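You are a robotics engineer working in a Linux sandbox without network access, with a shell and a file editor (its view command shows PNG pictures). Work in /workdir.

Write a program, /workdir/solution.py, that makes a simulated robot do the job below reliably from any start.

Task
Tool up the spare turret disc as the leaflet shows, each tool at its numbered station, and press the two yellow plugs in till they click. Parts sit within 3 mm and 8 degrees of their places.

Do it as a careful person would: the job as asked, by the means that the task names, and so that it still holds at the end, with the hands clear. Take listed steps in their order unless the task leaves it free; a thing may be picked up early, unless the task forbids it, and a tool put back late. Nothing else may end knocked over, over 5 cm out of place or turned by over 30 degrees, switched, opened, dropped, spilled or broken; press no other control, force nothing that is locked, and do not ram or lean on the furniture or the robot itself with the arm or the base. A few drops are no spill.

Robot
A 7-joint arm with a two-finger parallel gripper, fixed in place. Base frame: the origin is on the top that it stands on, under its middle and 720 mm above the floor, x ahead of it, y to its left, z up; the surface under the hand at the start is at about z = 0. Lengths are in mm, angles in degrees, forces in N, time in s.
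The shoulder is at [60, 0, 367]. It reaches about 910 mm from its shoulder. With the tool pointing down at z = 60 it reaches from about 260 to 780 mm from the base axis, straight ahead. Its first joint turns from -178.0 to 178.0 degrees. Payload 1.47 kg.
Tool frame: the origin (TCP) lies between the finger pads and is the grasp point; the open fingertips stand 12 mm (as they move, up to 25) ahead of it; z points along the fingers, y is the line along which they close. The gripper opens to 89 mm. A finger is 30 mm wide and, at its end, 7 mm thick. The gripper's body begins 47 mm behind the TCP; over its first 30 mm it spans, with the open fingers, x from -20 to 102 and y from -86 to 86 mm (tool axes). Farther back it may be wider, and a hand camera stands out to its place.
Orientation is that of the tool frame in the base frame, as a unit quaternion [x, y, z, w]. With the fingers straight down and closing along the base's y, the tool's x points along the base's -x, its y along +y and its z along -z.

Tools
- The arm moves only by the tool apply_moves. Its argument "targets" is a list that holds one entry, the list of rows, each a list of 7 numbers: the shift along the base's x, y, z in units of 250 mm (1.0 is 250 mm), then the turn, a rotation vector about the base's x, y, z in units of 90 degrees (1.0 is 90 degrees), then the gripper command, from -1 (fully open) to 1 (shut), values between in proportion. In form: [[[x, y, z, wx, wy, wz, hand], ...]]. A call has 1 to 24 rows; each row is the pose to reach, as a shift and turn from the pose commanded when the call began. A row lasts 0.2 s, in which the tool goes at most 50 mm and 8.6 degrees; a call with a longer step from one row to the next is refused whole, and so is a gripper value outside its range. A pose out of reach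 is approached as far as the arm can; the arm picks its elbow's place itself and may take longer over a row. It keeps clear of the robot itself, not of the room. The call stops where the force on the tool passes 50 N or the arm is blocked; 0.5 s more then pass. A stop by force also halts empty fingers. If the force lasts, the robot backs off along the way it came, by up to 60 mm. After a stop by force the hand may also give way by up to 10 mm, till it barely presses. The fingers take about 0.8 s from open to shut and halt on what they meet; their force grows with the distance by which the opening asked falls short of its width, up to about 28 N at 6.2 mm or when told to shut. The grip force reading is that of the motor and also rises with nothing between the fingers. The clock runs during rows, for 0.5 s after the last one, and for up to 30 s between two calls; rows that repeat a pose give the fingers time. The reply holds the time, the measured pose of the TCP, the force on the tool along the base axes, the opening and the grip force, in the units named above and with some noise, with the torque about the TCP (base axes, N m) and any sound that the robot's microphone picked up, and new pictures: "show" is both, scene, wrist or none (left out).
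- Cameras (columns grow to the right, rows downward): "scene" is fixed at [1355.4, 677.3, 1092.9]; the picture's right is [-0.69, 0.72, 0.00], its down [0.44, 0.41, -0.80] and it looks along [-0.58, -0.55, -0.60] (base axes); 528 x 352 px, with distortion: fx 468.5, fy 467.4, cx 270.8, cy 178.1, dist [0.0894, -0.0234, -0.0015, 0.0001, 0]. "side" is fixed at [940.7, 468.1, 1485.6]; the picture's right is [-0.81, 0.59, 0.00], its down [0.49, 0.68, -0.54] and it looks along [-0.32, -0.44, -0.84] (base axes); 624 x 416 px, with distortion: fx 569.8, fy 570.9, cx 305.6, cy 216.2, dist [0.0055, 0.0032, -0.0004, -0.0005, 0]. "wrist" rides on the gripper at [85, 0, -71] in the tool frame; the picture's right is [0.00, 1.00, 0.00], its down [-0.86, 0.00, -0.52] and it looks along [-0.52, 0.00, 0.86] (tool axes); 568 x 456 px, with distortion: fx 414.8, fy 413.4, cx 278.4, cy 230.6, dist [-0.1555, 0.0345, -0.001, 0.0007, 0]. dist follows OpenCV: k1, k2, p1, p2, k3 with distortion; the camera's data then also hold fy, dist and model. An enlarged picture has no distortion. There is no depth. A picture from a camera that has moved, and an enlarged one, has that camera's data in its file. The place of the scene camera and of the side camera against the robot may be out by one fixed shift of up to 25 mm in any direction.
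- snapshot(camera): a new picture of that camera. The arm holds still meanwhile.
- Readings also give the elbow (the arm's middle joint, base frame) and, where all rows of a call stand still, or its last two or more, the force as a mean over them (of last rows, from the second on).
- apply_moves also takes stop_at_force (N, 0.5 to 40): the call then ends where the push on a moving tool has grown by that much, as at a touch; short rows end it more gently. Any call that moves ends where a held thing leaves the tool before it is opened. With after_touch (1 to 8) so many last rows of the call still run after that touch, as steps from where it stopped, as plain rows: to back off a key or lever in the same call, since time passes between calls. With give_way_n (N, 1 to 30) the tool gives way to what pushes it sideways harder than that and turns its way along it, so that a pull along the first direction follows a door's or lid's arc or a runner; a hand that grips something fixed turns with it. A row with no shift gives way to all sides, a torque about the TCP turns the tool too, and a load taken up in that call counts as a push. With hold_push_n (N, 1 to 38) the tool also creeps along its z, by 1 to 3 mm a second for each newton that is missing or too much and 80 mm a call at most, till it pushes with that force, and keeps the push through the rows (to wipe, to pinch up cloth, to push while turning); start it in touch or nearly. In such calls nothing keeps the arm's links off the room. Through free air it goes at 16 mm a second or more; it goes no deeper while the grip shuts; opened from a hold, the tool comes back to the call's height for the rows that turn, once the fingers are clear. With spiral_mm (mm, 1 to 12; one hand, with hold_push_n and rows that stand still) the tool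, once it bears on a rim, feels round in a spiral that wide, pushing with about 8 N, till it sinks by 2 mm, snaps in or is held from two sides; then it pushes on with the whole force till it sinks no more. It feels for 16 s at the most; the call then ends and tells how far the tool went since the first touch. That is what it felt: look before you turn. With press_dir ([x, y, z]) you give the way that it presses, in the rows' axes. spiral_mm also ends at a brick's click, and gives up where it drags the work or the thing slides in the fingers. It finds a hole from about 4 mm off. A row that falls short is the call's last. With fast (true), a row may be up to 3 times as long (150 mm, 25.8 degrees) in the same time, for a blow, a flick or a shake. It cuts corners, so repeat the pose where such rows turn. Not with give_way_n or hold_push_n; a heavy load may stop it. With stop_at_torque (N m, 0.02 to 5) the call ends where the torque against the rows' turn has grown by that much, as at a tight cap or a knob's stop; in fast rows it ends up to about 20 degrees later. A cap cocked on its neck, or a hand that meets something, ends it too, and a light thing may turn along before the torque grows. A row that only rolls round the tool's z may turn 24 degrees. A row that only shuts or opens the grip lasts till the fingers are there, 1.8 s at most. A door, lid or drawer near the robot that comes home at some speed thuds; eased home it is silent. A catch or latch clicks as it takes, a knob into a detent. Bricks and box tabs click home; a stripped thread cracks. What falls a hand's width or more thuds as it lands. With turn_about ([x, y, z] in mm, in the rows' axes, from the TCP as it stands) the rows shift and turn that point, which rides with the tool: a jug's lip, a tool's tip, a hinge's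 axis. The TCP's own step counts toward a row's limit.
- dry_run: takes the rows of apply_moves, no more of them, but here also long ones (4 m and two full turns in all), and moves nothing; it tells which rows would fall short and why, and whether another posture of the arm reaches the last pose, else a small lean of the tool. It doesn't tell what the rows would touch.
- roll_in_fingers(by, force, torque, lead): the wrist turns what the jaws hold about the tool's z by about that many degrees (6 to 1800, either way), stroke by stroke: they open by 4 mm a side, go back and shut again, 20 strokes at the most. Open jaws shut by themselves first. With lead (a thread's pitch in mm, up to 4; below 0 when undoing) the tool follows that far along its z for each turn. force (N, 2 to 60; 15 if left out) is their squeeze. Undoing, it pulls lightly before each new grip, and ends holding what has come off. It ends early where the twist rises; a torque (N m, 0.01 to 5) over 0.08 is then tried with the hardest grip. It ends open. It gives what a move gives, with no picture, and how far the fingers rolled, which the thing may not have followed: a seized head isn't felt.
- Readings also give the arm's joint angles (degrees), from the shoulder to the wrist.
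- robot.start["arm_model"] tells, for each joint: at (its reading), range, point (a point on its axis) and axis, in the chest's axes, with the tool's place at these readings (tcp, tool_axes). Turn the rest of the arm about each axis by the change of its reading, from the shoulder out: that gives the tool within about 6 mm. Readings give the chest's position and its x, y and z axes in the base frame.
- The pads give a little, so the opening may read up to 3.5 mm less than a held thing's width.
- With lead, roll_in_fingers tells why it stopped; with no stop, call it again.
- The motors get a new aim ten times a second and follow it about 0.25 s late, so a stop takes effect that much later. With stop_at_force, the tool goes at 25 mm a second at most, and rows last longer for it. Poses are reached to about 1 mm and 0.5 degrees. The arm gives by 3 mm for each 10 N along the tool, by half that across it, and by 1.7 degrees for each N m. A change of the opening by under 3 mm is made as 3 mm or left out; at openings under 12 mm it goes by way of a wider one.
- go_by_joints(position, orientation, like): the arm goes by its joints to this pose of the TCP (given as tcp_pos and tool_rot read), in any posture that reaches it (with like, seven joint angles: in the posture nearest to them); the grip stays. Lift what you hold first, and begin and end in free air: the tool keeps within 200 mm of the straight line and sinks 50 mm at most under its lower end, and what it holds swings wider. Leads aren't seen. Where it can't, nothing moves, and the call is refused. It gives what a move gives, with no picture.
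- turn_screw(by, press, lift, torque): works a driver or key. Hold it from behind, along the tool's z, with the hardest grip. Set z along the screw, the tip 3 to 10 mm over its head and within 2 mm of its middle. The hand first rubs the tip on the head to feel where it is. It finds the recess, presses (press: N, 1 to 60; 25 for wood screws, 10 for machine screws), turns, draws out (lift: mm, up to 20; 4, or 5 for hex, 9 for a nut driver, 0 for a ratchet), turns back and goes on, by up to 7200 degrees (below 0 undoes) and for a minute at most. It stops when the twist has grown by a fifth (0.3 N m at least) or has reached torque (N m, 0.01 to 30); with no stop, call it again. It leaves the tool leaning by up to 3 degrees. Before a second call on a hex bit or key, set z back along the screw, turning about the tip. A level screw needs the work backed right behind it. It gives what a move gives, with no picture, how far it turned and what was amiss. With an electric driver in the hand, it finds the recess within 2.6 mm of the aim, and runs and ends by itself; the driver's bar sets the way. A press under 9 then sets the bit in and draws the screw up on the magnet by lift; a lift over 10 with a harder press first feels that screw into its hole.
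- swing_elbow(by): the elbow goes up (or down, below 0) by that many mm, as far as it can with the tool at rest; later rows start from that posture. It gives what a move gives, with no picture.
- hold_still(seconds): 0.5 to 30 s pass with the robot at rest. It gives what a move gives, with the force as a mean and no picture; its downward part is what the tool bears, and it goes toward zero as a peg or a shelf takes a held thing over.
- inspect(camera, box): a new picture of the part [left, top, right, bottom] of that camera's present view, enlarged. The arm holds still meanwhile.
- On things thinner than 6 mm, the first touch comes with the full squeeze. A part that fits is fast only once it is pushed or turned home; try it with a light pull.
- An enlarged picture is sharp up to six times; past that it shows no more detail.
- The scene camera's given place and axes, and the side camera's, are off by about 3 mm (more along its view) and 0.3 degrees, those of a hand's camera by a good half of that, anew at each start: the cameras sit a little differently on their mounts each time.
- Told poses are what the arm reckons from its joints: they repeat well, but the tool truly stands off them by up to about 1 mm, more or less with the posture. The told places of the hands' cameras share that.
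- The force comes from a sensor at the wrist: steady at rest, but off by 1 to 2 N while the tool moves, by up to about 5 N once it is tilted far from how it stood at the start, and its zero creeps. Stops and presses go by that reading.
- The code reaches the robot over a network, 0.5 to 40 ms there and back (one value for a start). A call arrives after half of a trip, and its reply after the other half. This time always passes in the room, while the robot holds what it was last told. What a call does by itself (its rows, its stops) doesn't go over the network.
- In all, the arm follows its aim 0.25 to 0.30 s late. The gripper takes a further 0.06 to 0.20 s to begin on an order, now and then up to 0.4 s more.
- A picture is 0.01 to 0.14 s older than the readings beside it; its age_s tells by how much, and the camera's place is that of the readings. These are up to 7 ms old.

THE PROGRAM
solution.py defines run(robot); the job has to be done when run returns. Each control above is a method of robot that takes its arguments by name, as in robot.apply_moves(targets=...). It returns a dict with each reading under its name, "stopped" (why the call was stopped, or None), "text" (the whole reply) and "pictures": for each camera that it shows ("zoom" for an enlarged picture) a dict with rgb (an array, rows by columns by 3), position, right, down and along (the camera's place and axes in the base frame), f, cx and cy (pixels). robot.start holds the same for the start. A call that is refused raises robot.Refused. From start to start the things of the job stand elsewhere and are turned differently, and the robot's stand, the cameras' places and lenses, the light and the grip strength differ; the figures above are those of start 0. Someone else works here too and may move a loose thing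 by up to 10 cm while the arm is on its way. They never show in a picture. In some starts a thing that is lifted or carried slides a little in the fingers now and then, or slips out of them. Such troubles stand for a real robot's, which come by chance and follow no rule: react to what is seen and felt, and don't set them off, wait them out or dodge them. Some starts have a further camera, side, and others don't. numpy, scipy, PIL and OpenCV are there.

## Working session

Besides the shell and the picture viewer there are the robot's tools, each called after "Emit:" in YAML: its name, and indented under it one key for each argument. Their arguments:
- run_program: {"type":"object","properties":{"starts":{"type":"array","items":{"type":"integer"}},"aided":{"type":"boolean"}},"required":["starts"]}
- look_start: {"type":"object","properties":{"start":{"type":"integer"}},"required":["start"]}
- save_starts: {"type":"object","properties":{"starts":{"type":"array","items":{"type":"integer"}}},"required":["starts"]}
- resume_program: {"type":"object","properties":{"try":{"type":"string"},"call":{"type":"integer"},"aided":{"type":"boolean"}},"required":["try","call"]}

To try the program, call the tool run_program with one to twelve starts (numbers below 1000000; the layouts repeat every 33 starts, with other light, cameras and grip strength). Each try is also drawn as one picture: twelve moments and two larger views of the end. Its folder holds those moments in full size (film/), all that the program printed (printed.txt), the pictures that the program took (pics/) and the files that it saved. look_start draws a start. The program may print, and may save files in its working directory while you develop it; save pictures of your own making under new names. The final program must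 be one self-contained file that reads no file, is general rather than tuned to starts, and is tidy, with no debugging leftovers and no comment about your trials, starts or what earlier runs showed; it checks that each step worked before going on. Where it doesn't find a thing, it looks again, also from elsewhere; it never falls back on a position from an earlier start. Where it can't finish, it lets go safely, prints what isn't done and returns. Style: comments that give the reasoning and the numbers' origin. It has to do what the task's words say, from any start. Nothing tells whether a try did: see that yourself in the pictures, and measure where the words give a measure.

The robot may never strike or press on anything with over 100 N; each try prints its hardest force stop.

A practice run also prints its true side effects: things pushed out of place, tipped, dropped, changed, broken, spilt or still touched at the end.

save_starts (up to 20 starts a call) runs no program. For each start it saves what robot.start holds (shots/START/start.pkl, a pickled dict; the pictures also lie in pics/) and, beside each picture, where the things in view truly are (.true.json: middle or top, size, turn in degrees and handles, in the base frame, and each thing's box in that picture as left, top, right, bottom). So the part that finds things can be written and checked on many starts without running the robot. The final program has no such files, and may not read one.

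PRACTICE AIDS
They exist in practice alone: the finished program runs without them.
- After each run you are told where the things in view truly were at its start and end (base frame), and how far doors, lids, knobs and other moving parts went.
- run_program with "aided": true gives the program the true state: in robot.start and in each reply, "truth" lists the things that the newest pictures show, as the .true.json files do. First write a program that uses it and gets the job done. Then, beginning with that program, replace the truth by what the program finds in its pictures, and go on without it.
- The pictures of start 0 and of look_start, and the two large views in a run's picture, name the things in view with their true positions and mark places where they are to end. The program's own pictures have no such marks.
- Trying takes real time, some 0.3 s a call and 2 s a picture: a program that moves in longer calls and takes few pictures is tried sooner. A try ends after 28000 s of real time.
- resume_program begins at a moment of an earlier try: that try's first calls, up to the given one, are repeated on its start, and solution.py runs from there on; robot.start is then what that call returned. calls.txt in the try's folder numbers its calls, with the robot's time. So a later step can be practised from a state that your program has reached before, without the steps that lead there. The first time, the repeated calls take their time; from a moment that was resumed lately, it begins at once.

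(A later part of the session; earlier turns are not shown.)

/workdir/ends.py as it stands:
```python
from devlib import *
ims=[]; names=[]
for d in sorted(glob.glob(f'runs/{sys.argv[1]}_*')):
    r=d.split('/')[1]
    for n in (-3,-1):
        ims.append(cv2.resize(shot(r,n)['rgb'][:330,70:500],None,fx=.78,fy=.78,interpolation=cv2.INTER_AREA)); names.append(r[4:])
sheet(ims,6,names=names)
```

Emit:
run_program:
  starts: [158,159,160,161,162,163,164,165,166,167,168]

```text
start 158: the program ran to its end; ended at 789 s after 499 calls; force stops 0; side effects: none; picture: runs/050_start158/film.png
truly, at the start (base frame, mm): round tool holder middle [520.0, -7.0, 32.0], turned -137.0 degrees; brass reducing sleeve middle [302.0, -25.0, 19.0], turned -64.0 degrees; spot drill middle [57.0, -236.0, 45.0], turned 180.0 degrees; round tool holder middle [683.0, -96.0, 32.0], turned 138.0 degrees; brass reducing sleeve middle [264.0, -412.0, 19.0], turned -25.0 degrees; twist drill middle [169.0, -236.0, 66.0], turned 180.0 degrees; round tool holder middle [543.0, -438.0, 32.0], turned -161.0 degrees; brass reducing sleeve middle [146.0, -332.0, 19.0], turned 121.0 degrees; countersink middle [137.0, -424.0, 44.0], turned -41.0 degrees; round tool holder middle [693.0, -376.0, 32.0], turned 6.0 degrees; brass reducing sleeve middle [-58.0, -302.0, 19.0], turned 80.0 degrees; thread tap middle [113.0, -236.0, 56.0], turned 180.0 degrees; square turning holder middle [527.0, -331.0, 33.0], turned -27.0 degrees; square turning holder middle [805.0, -75.0, 18.0], turned -38.0 degrees; yellow blanking plug middle [668.0, -240.0, 39.0], turned 180.0 degrees; yellow blanking plug middle [734.0, -240.0, 39.0], turned 180.0 degrees
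truly, at the end (base frame, mm): round tool holder middle [260.0, -230.0, 52.0], turned 171.0 degrees; brass reducing sleeve middle [440.0, -230.0, 77.0], turned -98.0 degrees; spot drill middle [349.0, -139.0, 96.0], turned -92.0 degrees; round tool holder middle [440.0, -230.0, 52.0], turned 165.0 degrees; brass reducing sleeve middle [260.0, -229.0, 77.0], turned -12.0 degrees; twist drill middle [259.0, -229.0, 117.0], turned -166.0 degrees; round tool holder middle [350.0, -140.0, 52.0], turned -156.0 degrees; brass reducing sleeve middle [350.0, -320.0, 77.0], turned 148.0 degrees; countersink middle [350.0, -319.0, 100.0], turned -10.0 degrees; round tool holder middle [350.0, -320.0, 52.0], turned 15.0 degrees; brass reducing sleeve middle [350.0, -140.0, 77.0], turned 156.0 degrees; thread tap middle [440.0, -230.0, 107.0], turned -176.0 degrees; square turning holder middle [276.0, -156.0, 53.0], turned 135.0 degrees; square turning holder middle [424.0, -305.0, 53.0], turned -45.0 degrees; yellow blanking plug middle [414.0, -167.0, 53.0], turned 168.0 degrees; yellow blanking plug middle [286.0, -294.0, 53.0], turned 150.0 degrees
The disc is tooled up.

start 159: the program ran to its end; ended at 689 s after 443 calls; force stops 0; side effects: none; picture: runs/050_start159/film.png
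truly, at the start (base frame, mm): round tool holder middle [647.0, -146.0, 32.0], turned -27.0 degrees; spot drill middle [57.0, -286.0, 45.0], turned 180.0 degrees; round tool holder middle [521.0, -128.0, 32.0], turned -30.0 degrees; twist drill middle [169.0, -286.0, 66.0], turned 180.0 degrees; round tool holder middle [841.0, -256.0, 32.0], turned 56.0 degrees; brass reducing sleeve middle [57.0, -214.0, 25.0], turned 180.0 degrees; countersink middle [245.0, -448.0, 44.0], turned 170.0 degrees; round tool holder middle [577.0, -402.0, 32.0], turned -110.0 degrees; brass reducing sleeve middle [260.0, -131.0, 19.0], turned -125.0 degrees; thread tap middle [113.0, -286.0, 56.0], turned 180.0 degrees; square turning holder middle [498.0, -285.0, 38.0], turned -83.0 degrees; square turning holder middle [427.0, -82.0, 33.0], turned 68.0 degrees; yellow blanking plug middle [668.0, -290.0, 39.0], turned 180.0 degrees; yellow blanking plug middle [734.0, -290.0, 39.0], turned 180.0 degrees
truly, at the end (base frame, mm): round tool holder middle [260.0, -280.0, 52.0], turned 1.0 degrees; brass reducing sleeve middle [350.0, -370.0, 77.0], turned 100.0 degrees; spot drill middle [350.0, -190.0, 96.0], turned -155.0 degrees; round tool holder middle [350.0, -370.0, 52.0], turned -45.0 degrees; brass reducing sleeve middle [260.0, -280.0, 77.0], turned -163.0 degrees; twist drill middle [260.0, -279.0, 117.0], turned -177.0 degrees; round tool holder middle [350.0, -190.0, 52.0], turned -109.0 degrees; brass reducing sleeve middle [440.0, -280.0, 77.0], turned -114.0 degrees; countersink middle [350.0, -370.0, 100.0], turned -173.0 degrees; round tool holder middle [440.0, -280.0, 52.0], turned -136.0 degrees; brass reducing sleeve middle [350.0, -190.0, 77.0], turned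 -118.0 degrees; thread tap middle [440.0, -280.0, 107.0], turned -82.0 degrees; square turning holder middle [424.0, -355.0, 53.0], turned -45.0 degrees; square turning holder middle [276.0, -206.0, 53.0], turned 135.0 degrees; yellow blanking plug middle [286.0, -344.0, 53.0], turned 144.0 degrees; yellow blanking plug middle [414.0, -217.0, 53.0], turned 174.0 degrees
The disc is tooled up.

start 160: the program ran to its end; ended at 713 s after 462 calls; force stops 0; side effects: none; picture: runs/050_start160/film.png
truly, at the start (base frame, mm): round tool holder middle [572.0, -403.0, 32.0], turned 119.0 degrees; brass reducing sleeve middle [169.0, -214.0, 25.0], turned 180.0 degrees; spot drill middle [57.0, -286.0, 45.0], turned -180.0 degrees; round tool holder middle [603.0, -85.0, 32.0], turned 64.0 degrees; brass reducing sleeve middle [298.0, -124.0, 19.0], turned 75.0 degrees; twist drill middle [169.0, -286.0, 66.0], turned -180.0 degrees; round tool holder middle [530.0, -94.0, 32.0], turned -126.0 degrees; brass reducing sleeve middle [131.0, -438.0, 19.0], turned 34.0 degrees; countersink middle [-48.0, -352.0, 44.0], turned 162.0 degrees; round tool holder middle [723.0, -147.0, 32.0], turned -132.0 degrees; brass reducing sleeve middle [198.0, -363.0, 12.0], turned -129.0 degrees; thread tap middle [113.0, -286.0, 56.0], turned 180.0 degrees; square turning holder middle [457.0, -93.0, 33.0], turned 76.0 degrees; square turning holder middle [845.0, -231.0, 33.0], turned -17.0 degrees; yellow blanking plug middle [668.0, -290.0, 39.0], turned -180.0 degrees; yellow blanking plug middle [734.0, -290.0, 39.0], turned -180.0 degrees
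truly, at the end (base frame, mm): round tool holder middle [350.0, -190.0, 52.0], turned 135.0 degrees; brass reducing sleeve middle [351.0, -191.0, 77.0], turned 165.0 degrees; spot drill middle [351.0, -191.0, 96.0], turned -90.0 degrees; round tool holder middle [440.0, -280.0, 52.0], turned 15.0 degrees; brass reducing sleeve middle [350.0, -370.0, 77.0], turned 91.0 degrees; twist drill middle [260.0, -281.0, 117.0], turned -172.0 degrees; round tool holder middle [260.0, -280.0, 52.0], turned -177.0 degrees; brass reducing sleeve middle [440.0, -280.0, 77.0], turned 91.0 degrees; countersink middle [350.0, -370.0, 100.0], turned -131.0 degrees; round tool holder middle [350.0, -370.0, 52.0], turned -74.0 degrees; brass reducing sleeve middle [260.0, -281.0, 77.0], turned -137.0 degrees; thread tap middle [440.0, -280.0, 107.0], turned -78.0 degrees; square turning holder middle [424.0, -354.0, 53.0], turned -45.0 degrees; square turning holder middle [276.0, -206.0, 53.0], turned 135.0 degrees; yellow blanking plug middle [286.0, -344.0, 53.0], turned 150.0 degrees; yellow blanking plug middle [414.0, -216.0, 53.0], turned 172.0 degrees
The disc is tooled up.

start 161: the program ran to its end; ended at 755 s after 491 calls; force stops 0; side effects: none; picture: runs/050_start161/film.png
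truly, at the start (base frame, mm): round tool holder middle [779.0, -179.0, 32.0], turned 69.0 degrees; brass reducing sleeve middle [325.0, -81.0, 19.0], turned 46.0 degrees; spot drill middle [7.0, -286.0, 45.0], turned 180.0 degrees; round tool holder middle [494.0, 15.0, 32.0], turned 19.0 degrees; brass reducing sleeve middle [115.0, -407.0, 19.0], turned -39.0 degrees; twist drill middle [119.0, -286.0, 66.0], turned 180.0 degrees; round tool holder middle [404.0, -70.0, 32.0], turned -36.0 degrees; brass reducing sleeve middle [100.0, -518.0, 19.0], turned -50.0 degrees; countersink middle [-169.0, -348.0, 44.0], turned -86.0 degrees; round tool holder middle [658.0, -446.0, 32.0], turned -85.0 degrees; brass reducing sleeve middle [-57.0, -505.0, 19.0], turned -167.0 degrees; thread tap middle [63.0, -286.0, 56.0], turned 180.0 degrees; square turning holder middle [363.0, -477.0, 33.0], turned -111.0 degrees; square turning holder middle [674.0, -80.0, 33.0], turned -53.0 degrees; yellow blanking plug middle [618.0, -290.0, 39.0], turned 180.0 degrees; yellow blanking plug middle [684.0, -290.0, 39.0], turned 180.0 degrees
truly, at the end (base frame, mm): round tool holder middle [300.0, -190.0, 52.0], turned 61.0 degrees; brass reducing sleeve middle [209.0, -280.0, 77.0], turned 3.0 degrees; spot drill middle [299.0, -190.0, 96.0], turned -106.0 degrees; round tool holder middle [300.0, -370.0, 52.0], turned -7.0 degrees; brass reducing sleeve middle [299.0, -370.0, 77.0], turned -14.0 degrees; twist drill middle [209.0, -280.0, 117.0], turned -167.0 degrees; round tool holder middle [210.0, -280.0, 52.0], turned -127.0 degrees; brass reducing sleeve middle [299.0, -190.0, 77.0], turned 1.0 degrees; countersink middle [299.0, -370.0, 100.0], turned -28.0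 degrees; round tool holder middle [390.0, -280.0, 52.0], turned -147.0 degrees; brass reducing sleeve middle [389.0, -280.0, 77.0], turned -112.0 degrees; thread tap middle [389.0, -280.0, 107.0], turned -93.0 degrees; square turning holder middle [374.0, -355.0, 53.0], turned -45.0 degrees; square turning holder middle [226.0, -206.0, 53.0], turned 135.0 degrees; yellow blanking plug middle [236.0, -344.0, 53.0], turned 146.0 degrees; yellow blanking plug middle [364.0, -217.0, 53.0], turned 172.0 degrees
round holder at station 7: the fingers did not get hold of the round holder
The disc is tooled up.

start 162: the program ran to its end; ended at 720 s after 466 calls; force stops 0; side effects: none; picture: runs/050_start162/film.png
truly, at the start (base frame, mm): round tool holder middle [692.0, -153.0, 32.0], turned 19.0 degrees; brass reducing sleeve middle [88.0, -449.0, 19.0], turned -68.0 degrees; spot drill middle [-93.0, -286.0, 45.0], turned 180.0 degrees; round tool holder middle [701.0, -281.0, 32.0], turned 103.0 degrees; brass reducing sleeve middle [-230.0, -277.0, 19.0], turned 146.0 degrees; twist drill middle [19.0, -286.0, 66.0], turned 180.0 degrees; round tool holder middle [363.0, -447.0, 32.0], turned 98.0 degrees; brass reducing sleeve middle [-72.0, -493.0, 19.0], turned 54.0 degrees; countersink middle [-149.0, -286.0, 49.0], turned 180.0 degrees; round tool holder middle [606.0, -378.0, 32.0], turned 13.0 degrees; brass reducing sleeve middle [33.0, -482.0, 19.0], turned 101.0 degrees; thread tap middle [-37.0, -286.0, 56.0], turned 180.0 degrees; square turning holder middle [238.0, -481.0, 33.0], turned 148.0 degrees; square turning holder middle [516.0, -47.0, 33.0], turned 30.0 degrees; yellow blanking plug middle [518.0, -290.0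, 39.0], turned 180.0 degrees; yellow blanking plug middle [584.0, -290.0, 39.0], turned 180.0 degrees
truly, at the end (base frame, mm): round tool holder middle [110.0, -280.0, 52.0], turned -37.0 degrees; brass reducing sleeve middle [290.0, -280.0, 77.0], turned -25.0 degrees; spot drill middle [200.0, -190.0, 96.0], turned -119.0 degrees; round tool holder middle [200.0, -190.0, 52.0], turned -137.0 degrees; brass reducing sleeve middle [109.0, -281.0, 77.0], turned -156.0 degrees; twist drill middle [109.0, -281.0, 117.0], turned -160.0 degrees; round tool holder middle [200.0, -370.0, 52.0], turned 68.0 degrees; brass reducing sleeve middle [200.0, -370.0, 77.0], turned 86.0 degrees; countersink middle [200.0, -369.0, 100.0], turned -134.0 degrees; round tool holder middle [290.0, -280.0, 52.0], turned -5.0 degrees; brass reducing sleeve middle [200.0, -190.0, 77.0], turned 135.0 degrees; thread tap middle [289.0, -280.0, 107.0], turned -93.0 degrees; square turning holder middle [126.0, -206.0, 53.0], turned 135.0 degrees; square turning holder middle [274.0, -355.0, 53.0], turned -45.0 degrees; yellow blanking plug middle [264.0, -216.0, 53.0], turned 164.0 degrees; yellow blanking plug middle [136.0, -344.0, 53.0], turned 128.0 degrees
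sleeve at station 1: the fingers did not get hold of the sleeve
The disc is tooled up.

start 163: the program ran to its end; ended at 798 s after 501 calls; force stops 0; side effects: none; picture: runs/050_start163/film.png
truly, at the start (base frame, mm): round tool holder middle [545.0, -232.0, 37.0], turned -136.0 degrees; brass reducing sleeve middle [-35.0, -204.0, 19.0], turned 157.0 degrees; spot drill middle [107.0, -286.0, 45.0], turned 180.0 degrees; round tool holder middle [444.0, -78.0, 32.0], turned -65.0 degrees; brass reducing sleeve middle [-19.0, -294.0, 19.0], turned 167.0 degrees; twist drill middle [219.0, -286.0, 66.0], turned 180.0 degrees; round tool holder middle [775.0, -144.0, 32.0], turned 41.0 degrees; brass reducing sleeve middle [54.0, -453.0, 19.0], turned -71.0 degrees; countersink middle [149.0, -408.0, 44.0], turned -165.0 degrees; round tool holder middle [590.0, -401.0, 32.0], turned -74.0 degrees; brass reducing sleeve middle [183.0, -505.0, 19.0], turned 128.0 degrees; thread tap middle [163.0, -286.0, 56.0], turned 180.0 degrees; square turning holder middle [586.0, -35.0, 33.0], turned -49.0 degrees; square turning holder middle [730.0, -457.0, 33.0], turned -154.0 degrees; yellow blanking plug middle [718.0, -290.0, 39.0], turned 180.0 degrees; yellow blanking plug middle [784.0, -290.0, 39.0], turned 180.0 degrees
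truly, at the end (base frame, mm): round tool holder middle [310.0, -280.0, 52.0], turned 135.0 degrees; brass reducing sleeve middle [490.0, -281.0, 77.0], turned -113.0 degrees; spot drill middle [399.0, -191.0, 96.0], turned -148.0 degrees; round tool holder middle [490.0, -281.0, 52.0], turned -50.0 degrees; brass reducing sleeve middle [400.0, -191.0, 77.0], turned -108.0 degrees; twist drill middle [310.0, -279.0, 117.0], turned -163.0 degrees; round tool holder middle [400.0, -190.0, 52.0], turned 87.0 degrees; brass reducing sleeve middle [400.0, -370.0, 77.0], turned -19.0 degrees; countersink middle [400.0, -370.0, 100.0], turned -136.0 degrees; round tool holder middle [400.0, -370.0, 52.0], turned -59.0 degrees; brass reducing sleeve middle [310.0, -280.0, 77.0], turned 156.0 degrees; thread tap middle [490.0, -281.0, 107.0], turned -180.0 degrees; square turning holder middle [326.0, -206.0, 53.0], turned 135.0 degrees; square turning holder middle [474.0, -355.0, 53.0], turned -45.0 degrees; yellow blanking plug middle [336.0, -344.0, 53.0], turned 152.0 degrees; yellow blanking plug middle [464.0, -217.0, 53.0], turned 168.0 degrees
The disc is tooled up.

start 164: the program ran to its end; ended at 722 s after 456 calls; force stops 0; side effects: none; picture: runs/050_start164/film.png
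truly, at the start (base frame, mm): round tool holder middle [612.0, -444.0, 32.0], turned -29.0 degrees; brass reducing sleeve middle [274.0, -90.0, 19.0], turned -173.0 degrees; spot drill middle [7.0, -286.0, 45.0], turned 180.0 degrees; round tool holder middle [658.0, -134.0, 32.0], turned -156.0 degrees; brass reducing sleeve middle [174.0, -367.0, 19.0], turned 34.0 degrees; twist drill middle [119.0, -286.0, 66.0], turned 180.0 degrees; round tool holder middle [339.0, -107.0, 32.0], turned -8.0 degrees; brass reducing sleeve middle [52.0, -360.0, 19.0], turned 67.0 degrees; countersink middle [19.0, -413.0, 44.0], turned -38.0 degrees; round tool holder middle [797.0, -396.0, 32.0], turned -45.0 degrees; brass reducing sleeve middle [-49.0, -214.0, 25.0], turned 180.0 degrees; thread tap middle [63.0, -286.0, 56.0], turned 180.0 degrees; square turning holder middle [486.0, -305.0, 39.0], turned -90.0 degrees; square turning holder middle [432.0, -117.0, 18.0], turned -166.0 degrees; yellow blanking plug middle [618.0, -290.0, 39.0], turned 180.0 degrees; yellow blanking plug middle [684.0, -290.0, 39.0], turned 180.0 degrees
truly, at the end (base frame, mm): round tool holder middle [210.0, -280.0, 52.0], turned -60.0 degrees; brass reducing sleeve middle [390.0, -281.0, 77.0], turned 156.0 degrees; spot drill middle [300.0, -191.0, 96.0], turned -92.0 degrees; round tool holder middle [300.0, -190.0, 52.0], turned -136.0 degrees; brass reducing sleeve middle [300.0, -191.0, 77.0], turned 118.0 degrees; twist drill middle [210.0, -281.0, 117.0], turned -167.0 degrees; round tool holder middle [390.0, -280.0, 52.0], turned -32.0 degrees; brass reducing sleeve middle [210.0, -281.0, 77.0], turned 92.0 degrees; countersink middle [300.0, -371.0, 100.0], turned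 -12.0 degrees; round tool holder middle [300.0, -370.0, 52.0], turned 64.0 degrees; brass reducing sleeve middle [300.0, -370.0, 77.0], turned -116.0 degrees; thread tap middle [390.0, -281.0, 107.0], turned -98.0 degrees; square turning holder middle [226.0, -206.0, 53.0], turned 135.0 degrees; square turning holder middle [374.0, -354.0, 53.0], turned -45.0 degrees; yellow blanking plug middle [236.0, -344.0, 53.0], turned 147.0 degrees; yellow blanking plug middle [364.0, -217.0, 53.0], turned -179.0 degrees
round holder at station 5: the round holder slipped out of the fingers
The disc is tooled up.

start 165: the program ran to its end; ended at 863 s after 542 calls; force stops 0; side effects: none; picture: runs/050_start165/film.png
truly, at the start (base frame, mm): round tool holder middle [432.0, -191.0, 35.0], turned -13.0 degrees; brass reducing sleeve middle [294.0, -125.0, 19.0], turned 72.0 degrees; spot drill middle [7.0, -286.0, 45.0], turned 180.0 degrees; round tool holder middle [432.0, -53.0, 32.0], turned 12.0 degrees; brass reducing sleeve middle [-109.0, -479.0, 19.0], turned 75.0 degrees; twist drill middle [119.0, -286.0, 66.0], turned 180.0 degrees; round tool holder middle [754.0, -137.0, 32.0], turned 8.0 degrees; brass reducing sleeve middle [-154.0, -392.0, 19.0], turned -99.0 degrees; countersink middle [12.0, -401.0, 44.0], turned 73.0 degrees; round tool holder middle [397.0, -495.0, 32.0], turned -135.0 degrees; brass reducing sleeve middle [235.0, -453.0, 19.0], turned 148.0 degrees; thread tap middle [63.0, -286.0, 56.0], turned 180.0 degrees; square turning holder middle [676.0, -399.0, 33.0], turned -19.0 degrees; square turning holder middle [567.0, -336.0, 33.0], turned 87.0 degrees; yellow blanking plug middle [618.0, -290.0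, 39.0], turned 180.0 degrees; yellow blanking plug middle [684.0, -290.0, 39.0], turned 180.0 degrees
truly, at the end (base frame, mm): round tool holder middle [300.0, -190.0, 52.0], turned -42.0 degrees; brass reducing sleeve middle [209.0, -280.0, 77.0], turned 102.0 degrees; spot drill middle [299.0, -190.0, 96.0], turned -91.0 degrees; round tool holder middle [390.0, -280.0, 52.0], turned 2.0 degrees; brass reducing sleeve middle [299.0, -370.0, 77.0], turned 125.0 degrees; twist drill middle [209.0, -280.0, 117.0], turned -165.0 degrees; round tool holder middle [300.0, -370.0, 52.0], turned -15.0 degrees; brass reducing sleeve middle [300.0, -190.0, 77.0], turned -30.0 degrees; countersink middle [299.0, -370.0, 100.0], turned 103.0 degrees; round tool holder middle [210.0, -280.0, 52.0], turned 128.0 degrees; brass reducing sleeve middle [389.0, -280.0, 77.0], turned -178.0 degrees; thread tap middle [389.0, -279.0, 107.0], turned -94.0 degrees; square turning holder middle [374.0, -355.0, 53.0], turned -47.0 degrees; square turning holder middle [226.0, -206.0, 53.0], turned 135.0 degrees; yellow blanking plug middle [364.0, -217.0, 53.0], turned 172.0 degrees; yellow blanking plug middle [236.0, -344.0, 53.0], turned 148.0 degrees
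square holder at station 2: the square holder slipped out of the fingers
round holder at station 5: the fingers did not get hold of the round holder
round holder at station 1: the round holder slipped out of the fingers
sleeve at station 1: the sleeve slipped out of the fingers
The disc is tooled up.

start 166: the program ran to its end; ended at 722 s after 446 calls; force stops 0; side effects: none; picture: runs/050_start166/film.png
truly, at the start (base frame, mm): round tool holder middle [324.0, -60.0, 32.0], turned 57.0 degrees; brass reducing sleeve middle [-33.0, -346.0, 19.0], turned 132.0 degrees; spot drill middle [7.0, -236.0, 45.0], turned 180.0 degrees; round tool holder middle [523.0, 14.0, 32.0], turned -162.0 degrees; brass reducing sleeve middle [121.0, -311.0, 19.0], turned -4.0 degrees; twist drill middle [119.0, -236.0, 66.0], turned 180.0 degrees; round tool holder middle [405.0, -35.0, 32.0], turned -30.0 degrees; countersink middle [81.0, -439.0, 44.0], turned 170.0 degrees; round tool holder middle [727.0, 38.0, 32.0], turned -83.0 degrees; thread tap middle [63.0, -236.0, 56.0], turned 180.0 degrees; square turning holder middle [542.0, -99.0, 33.0], turned -157.0 degrees; square turning holder middle [506.0, -446.0, 33.0], turned 169.0 degrees; yellow blanking plug middle [618.0, -240.0, 39.0], turned 180.0 degrees; yellow blanking plug middle [684.0, -240.0, 39.0], turned 180.0 degrees
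truly, at the end (base frame, mm): round tool holder middle [390.0, -230.0, 52.0], turned 45.0 degrees; brass reducing sleeve middle [389.0, -231.0, 77.0], turned -165.0 degrees; spot drill middle [299.0, -141.0, 96.0], turned -87.0 degrees; round tool holder middle [300.0, -320.0, 52.0], turned 166.0 degrees; brass reducing sleeve middle [300.0, -141.0, 77.0], turned 46.0 degrees; twist drill middle [209.0, -229.0, 117.0], turned -163.0 degrees; round tool holder middle [300.0, -140.0, 52.0], turned -58.0 degrees; brass reducing sleeve middle [209.0, -230.0, 77.0], turned -147.0 degrees; countersink middle [300.0, -320.0, 100.0], turned -157.0 degrees; round tool holder middle [210.0, -230.0, 52.0], turned -150.0 degrees; brass reducing sleeve middle [300.0, -320.0, 77.0], turned 168.0 degrees; thread tap middle [389.0, -231.0, 107.0], turned -75.0 degrees; square turning holder middle [374.0, -305.0, 53.0], turned -45.0 degrees; square turning holder middle [226.0, -156.0, 53.0], turned 135.0 degrees; yellow blanking plug middle [236.0, -294.0, 53.0], turned 148.0 degrees; yellow blanking plug middle [364.0, -167.0, 53.0], turned 176.0 degrees
The disc is tooled up.

start 167: the program ran to its end; ended at 868 s after 557 calls; force stops 0; side effects: none; picture: runs/050_start167/film.png
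truly, at the start (base frame, mm): round tool holder middle [553.0, -141.0, 32.0], turned -27.0 degrees; brass reducing sleeve middle [310.0, -94.0, 19.0], turned -138.0 degrees; spot drill middle [-43.0, -286.0, 45.0], turned 180.0 degrees; round tool holder middle [247.0, -131.0, 32.0], turned -147.0 degrees; brass reducing sleeve middle [144.0, -429.0, 19.0], turned 73.0 degrees; twist drill middle [69.0, -286.0, 66.0], turned 180.0 degrees; round tool holder middle [647.0, -384.0, 32.0], turned -4.0 degrees; countersink middle [43.0, -398.0, 44.0], turned 41.0 degrees; round tool holder middle [634.0, -210.0, 38.0], turned 180.0 degrees; brass reducing sleeve middle [47.0, -451.0, 19.0], turned 44.0 degrees; thread tap middle [13.0, -286.0, 56.0], turned 180.0 degrees; square turning holder middle [410.0, -104.0, 35.0], turned -49.0 degrees; square turning holder middle [453.0, -381.0, 18.0], turned 22.0 degrees; yellow blanking plug middle [568.0, -290.0, 39.0], turned 180.0 degrees; yellow blanking plug middle [634.0, -290.0, 39.0], turned 180.0 degrees; leaflet middle [429.0, -604.0, 133.0], turned -175.0 degrees
truly, at the end (base frame, mm): round tool holder middle [250.0, -190.0, 52.0], turned -45.0 degrees; brass reducing sleeve middle [250.0, -370.0, 77.0], turned 177.0 degrees; spot drill middle [249.0, -190.0, 96.0], turned -106.0 degrees; round tool holder middle [160.0, -280.0, 52.0], turned -137.0 degrees; brass reducing sleeve middle [249.0, -190.0, 77.0], turned 103.0 degrees; twist drill middle [160.0, -280.0, 117.0], turned -162.0 degrees; round tool holder middle [250.0, -370.0, 52.0], turned -4.0 degrees; brass reducing sleeve middle [160.0, -280.0, 77.0], turned -162.0 degrees; countersink middle [250.0, -370.0, 100.0], turned 77.0 degrees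; round tool holder middle [340.0, -280.0, 52.0], turned 141.0 degrees; brass reducing sleeve middle [340.0, -281.0, 77.0], turned 87.0 degrees; thread tap middle [340.0, -281.0, 107.0], turned 143.0 degrees; square turning holder middle [324.0, -354.0, 53.0], turned -45.0 degrees; square turning holder middle [175.0, -206.0, 53.0], turned 136.0 degrees; yellow blanking plug middle [314.0, -216.0, 53.0], turned 169.0 degrees; yellow blanking plug middle [186.0, -344.0, 53.0], turned 136.0 degrees
plug at station 8: the plug slipped out of the fingers
square holder at station 6: the square holder slipped out of the fingers
sleeve at station 7: the sleeve slipped out of the fingers
thread tap at station 7: the thread tap slipped out of the fingers
The disc is tooled up.

start 168: the program ran to its end; ended at 942 s after 590 calls; force stops 0; side effects: none; picture: runs/050_start168/film.png
truly, at the start (base frame, mm): round tool holder middle [463.0, -406.0, 32.0], turned 103.0 degrees; brass reducing sleeve middle [-139.0, -377.0, 19.0], turned 30.0 degrees; spot drill middle [-93.0, -286.0, 45.0], turned 180.0 degrees; round tool holder middle [358.0, -448.0, 32.0], turned 156.0 degrees; brass reducing sleeve middle [36.0, -353.0, 19.0], turned -119.0 degrees; twist drill middle [19.0, -286.0, 66.0], turned 180.0 degrees; round tool holder middle [450.0, -67.0, 32.0], turned -163.0 degrees; brass reducing sleeve middle [-253.0, -224.0, 19.0], turned -162.0 degrees; countersink middle [-115.0, -452.0, 44.0], turned -107.0 degrees; round tool holder middle [284.0, -99.0, 32.0], turned -156.0 degrees; brass reducing sleeve middle [-149.0, -214.0, 25.0], turned 180.0 degrees; thread tap middle [-37.0, -286.0, 56.0], turned 180.0 degrees; square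 turning holder middle [635.0, -110.0, 33.0], turned -23.0 degrees; square turning holder middle [227.0, -124.0, 33.0], turned -90.0 degrees; yellow blanking plug middle [518.0, -290.0, 39.0], turned 180.0 degrees; yellow blanking plug middle [584.0, -290.0, 39.0], turned 180.0 degrees
truly, at the end (base frame, mm): round tool holder middle [200.0, -370.0, 52.0], turned 56.0 degrees; brass reducing sleeve middle [200.0, -189.0, 77.0], turned 90.0 degrees; spot drill middle [200.0, -189.0, 96.0], turned -120.0 degrees; round tool holder middle [290.0, -280.0, 52.0], turned -146.0 degrees; brass reducing sleeve middle [111.0, -280.0, 77.0], turned -106.0 degrees; twist drill middle [110.0, -280.0, 117.0], turned -164.0 degrees; round tool holder middle [200.0, -190.0, 52.0], turned -120.0 degrees; brass reducing sleeve middle [289.0, -280.0, 77.0], turned -56.0 degrees; countersink middle [199.0, -370.0, 100.0], turned -74.0 degrees; round tool holder middle [110.0, -280.0, 52.0], turned 99.0 degrees; brass reducing sleeve middle [199.0, -370.0, 77.0], turned -123.0 degrees; thread tap middle [289.0, -280.0, 107.0], turned -90.0 degrees; square turning holder middle [125.0, -206.0, 53.0], turned 135.0 degrees; square turning holder middle [274.0, -354.0, 53.0], turned -45.0 degrees; yellow blanking plug middle [136.0, -344.0, 53.0], turned 141.0 degrees; yellow blanking plug middle [264.0, -216.0, 53.0], turned 169.0 degrees
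round holder at station 1: the round holder slipped out of the fingers
The disc is tooled up.
```

```bash
cd /workdir && python3 ends.py 050
```

```text
(no output)
```

View /workdir/v/m.png

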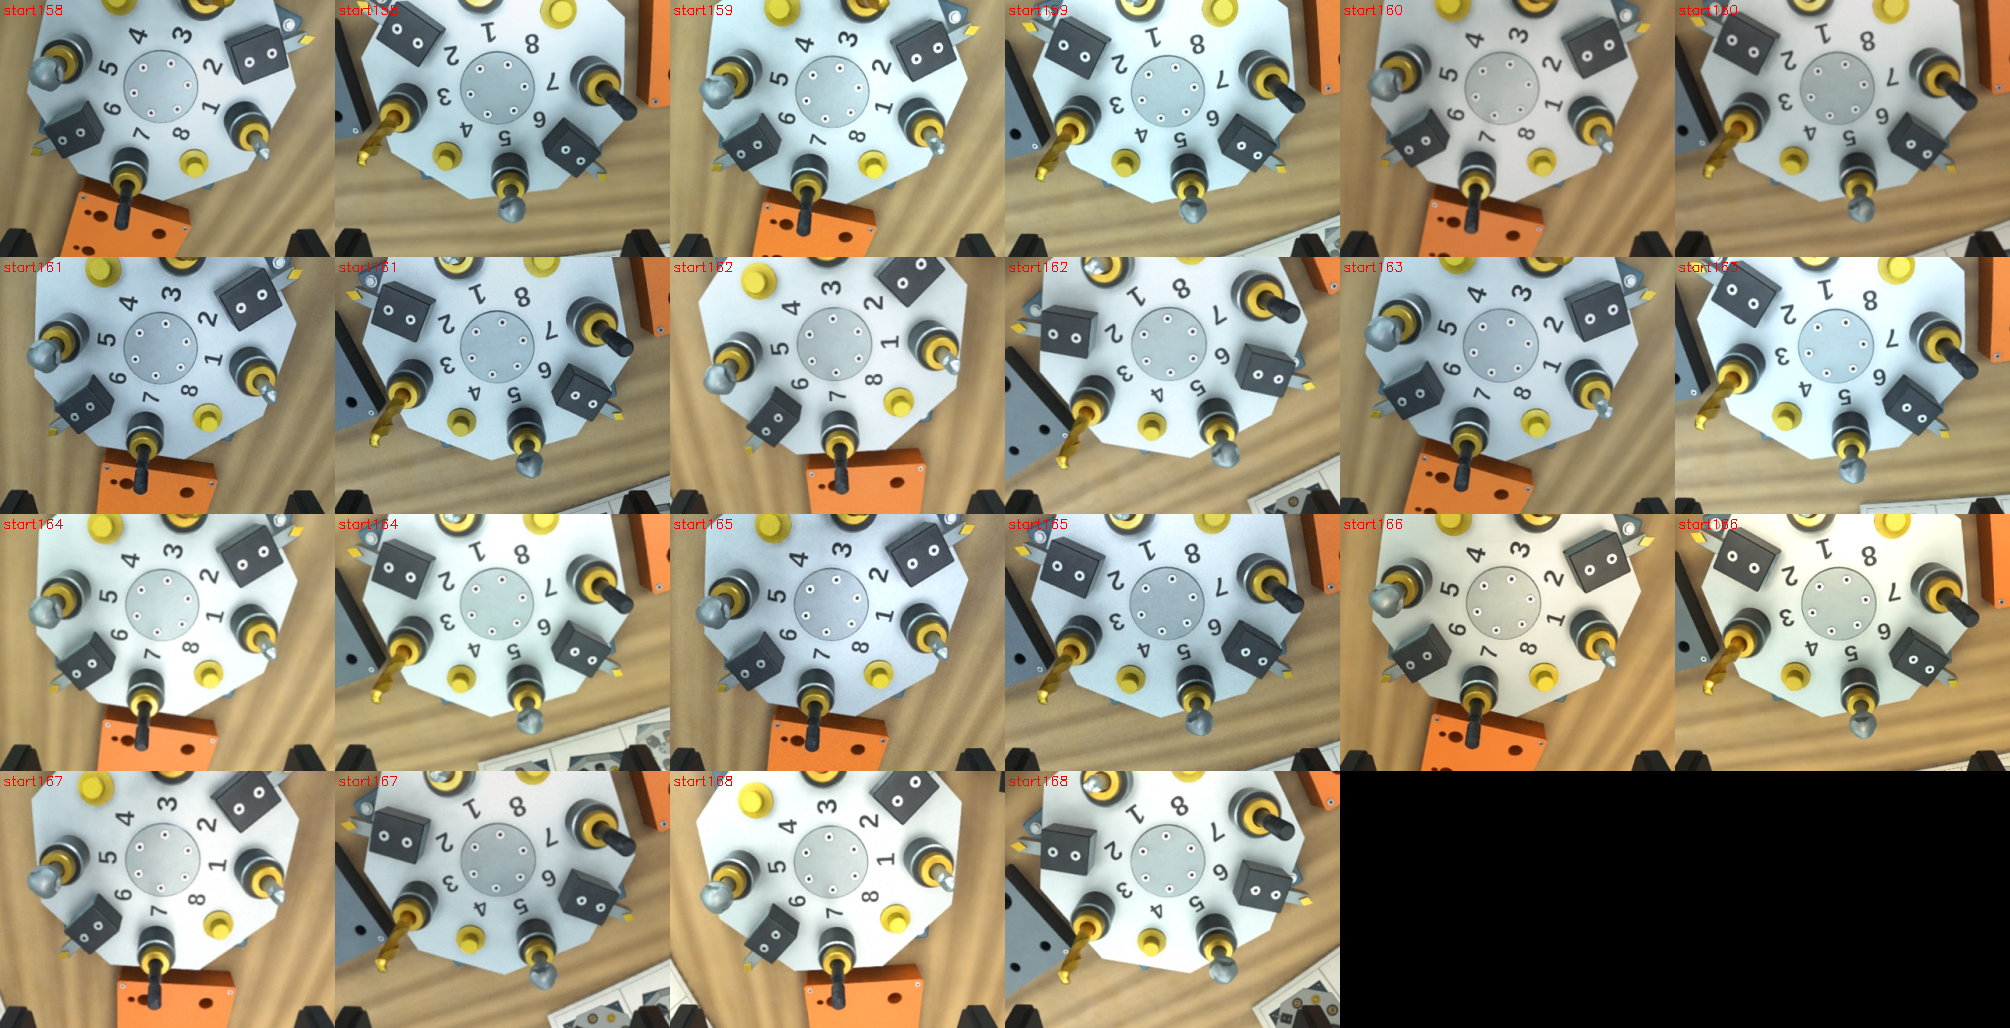

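```bash
cd /workdir && cmp solution.py solution_final_049.py && echo same; grep -n -i -E "#dev|truth|open\(|pickle|imwrite|imread|trial|earlier run|start [0-9]|debug|TODO|note\(|keep\(" solution.py | head -20; echo ---; grep -n "print(" solution.py; echo ---; sed -n 1,45p solution.py; python3 unused.py; echo ---; for s in 149 150 158 160 163; do d=$(ls -d runs/0*_start$s | tail -1); echo $d $(grep -c -i snap $d/calls.txt); done; head -5 runs/050_start158/calls.txt
```

```text
same
1269:        self._note(robot.start)
1271:    def _note(self, reply):
1280:            self._note(self.robot.apply_moves(targets=[rows.tolist()], **options))
1370:            self._note(self.robot.go_by_joints(position=(tool[:3, 3] - self.camera.lift * Z).tolist(),
1643:    # The fingers are 30 mm thick either way.  They start 8 mm behind it and pass 3 mm over what it lies on.
---
2208:                print(f"{seat}: {trouble}")
2228:        print(f"Stopped: {trouble}")
2231:    print("Not done: " + ", ".join(missing) if missing else "The disc is tooled up.")
---
"""Tools up the spare turret disc as its leaflet shows.

The disc, the racks, the two boards and the sixteen parts are known by their shapes and finishes only.  Where
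they stand is found with the hand's camera, by fitting these models to the colours and edges of its pictures.

For each place on the disc, in the leaflet's order, the program
  1. takes a close look at a fitting part,
  2. plans a grasp that suits both where the part is and where it is to go, or else one that sets it down
     in a better way first,
  3. looks how the part sits in the fingers, lines it up with its hole and lowers it by feel,
  4. checks by feel and by sight that it is home.
After any trouble it frees the hand, looks again and goes on from what it then sees.

Lengths are in mm, angles in degrees, forces in N.  A pose is a 4x4 matrix.
"""
import itertools
import re
from collections import Counter
from dataclasses import dataclass, field
from functools import cached_property, lru_cache, partial

import cv2
import numpy as np
from scipy.spatial.transform import Rotation, Slerp


# ------------------------------------------------------------------ geometry

X, Y, Z = np.eye(3)


def pose(at=(0, 0, 0), rot=np.eye(3)):
    """One pose, or a stack of them."""
    at = np.asarray(at, float)
    T = np.zeros((*np.broadcast_shapes(at.shape[:-1], rot.shape[:-2]), 4, 4))
    T[..., :3, :3], T[..., :3, 3], T[..., 3, 3] = rot, at, 1
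    return T


def turn(axis, angle=1.0):
    """The rotation about `axis` by `angle` times its length; either may be a stack."""
    vector = np.asarray(axis, float) * np.asarray(angle, float)[..., None]
    return Rotation.from_rotvec(vector.reshape(-1, 3), degrees=True).as_matrix().reshape(*vector.shape, 3)


unused def __str__
attrs set()
[]
---
runs/049_start149 128
runs/049_start150 144
runs/050_start158 136
runs/050_start160 126
runs/050_start163 146
1 2.2 s apply_moves
2 5.8 s go_by_joints
3 5.8 s snapshot
4 7.5 s go_by_joints
5 7.6 s snapshot
```

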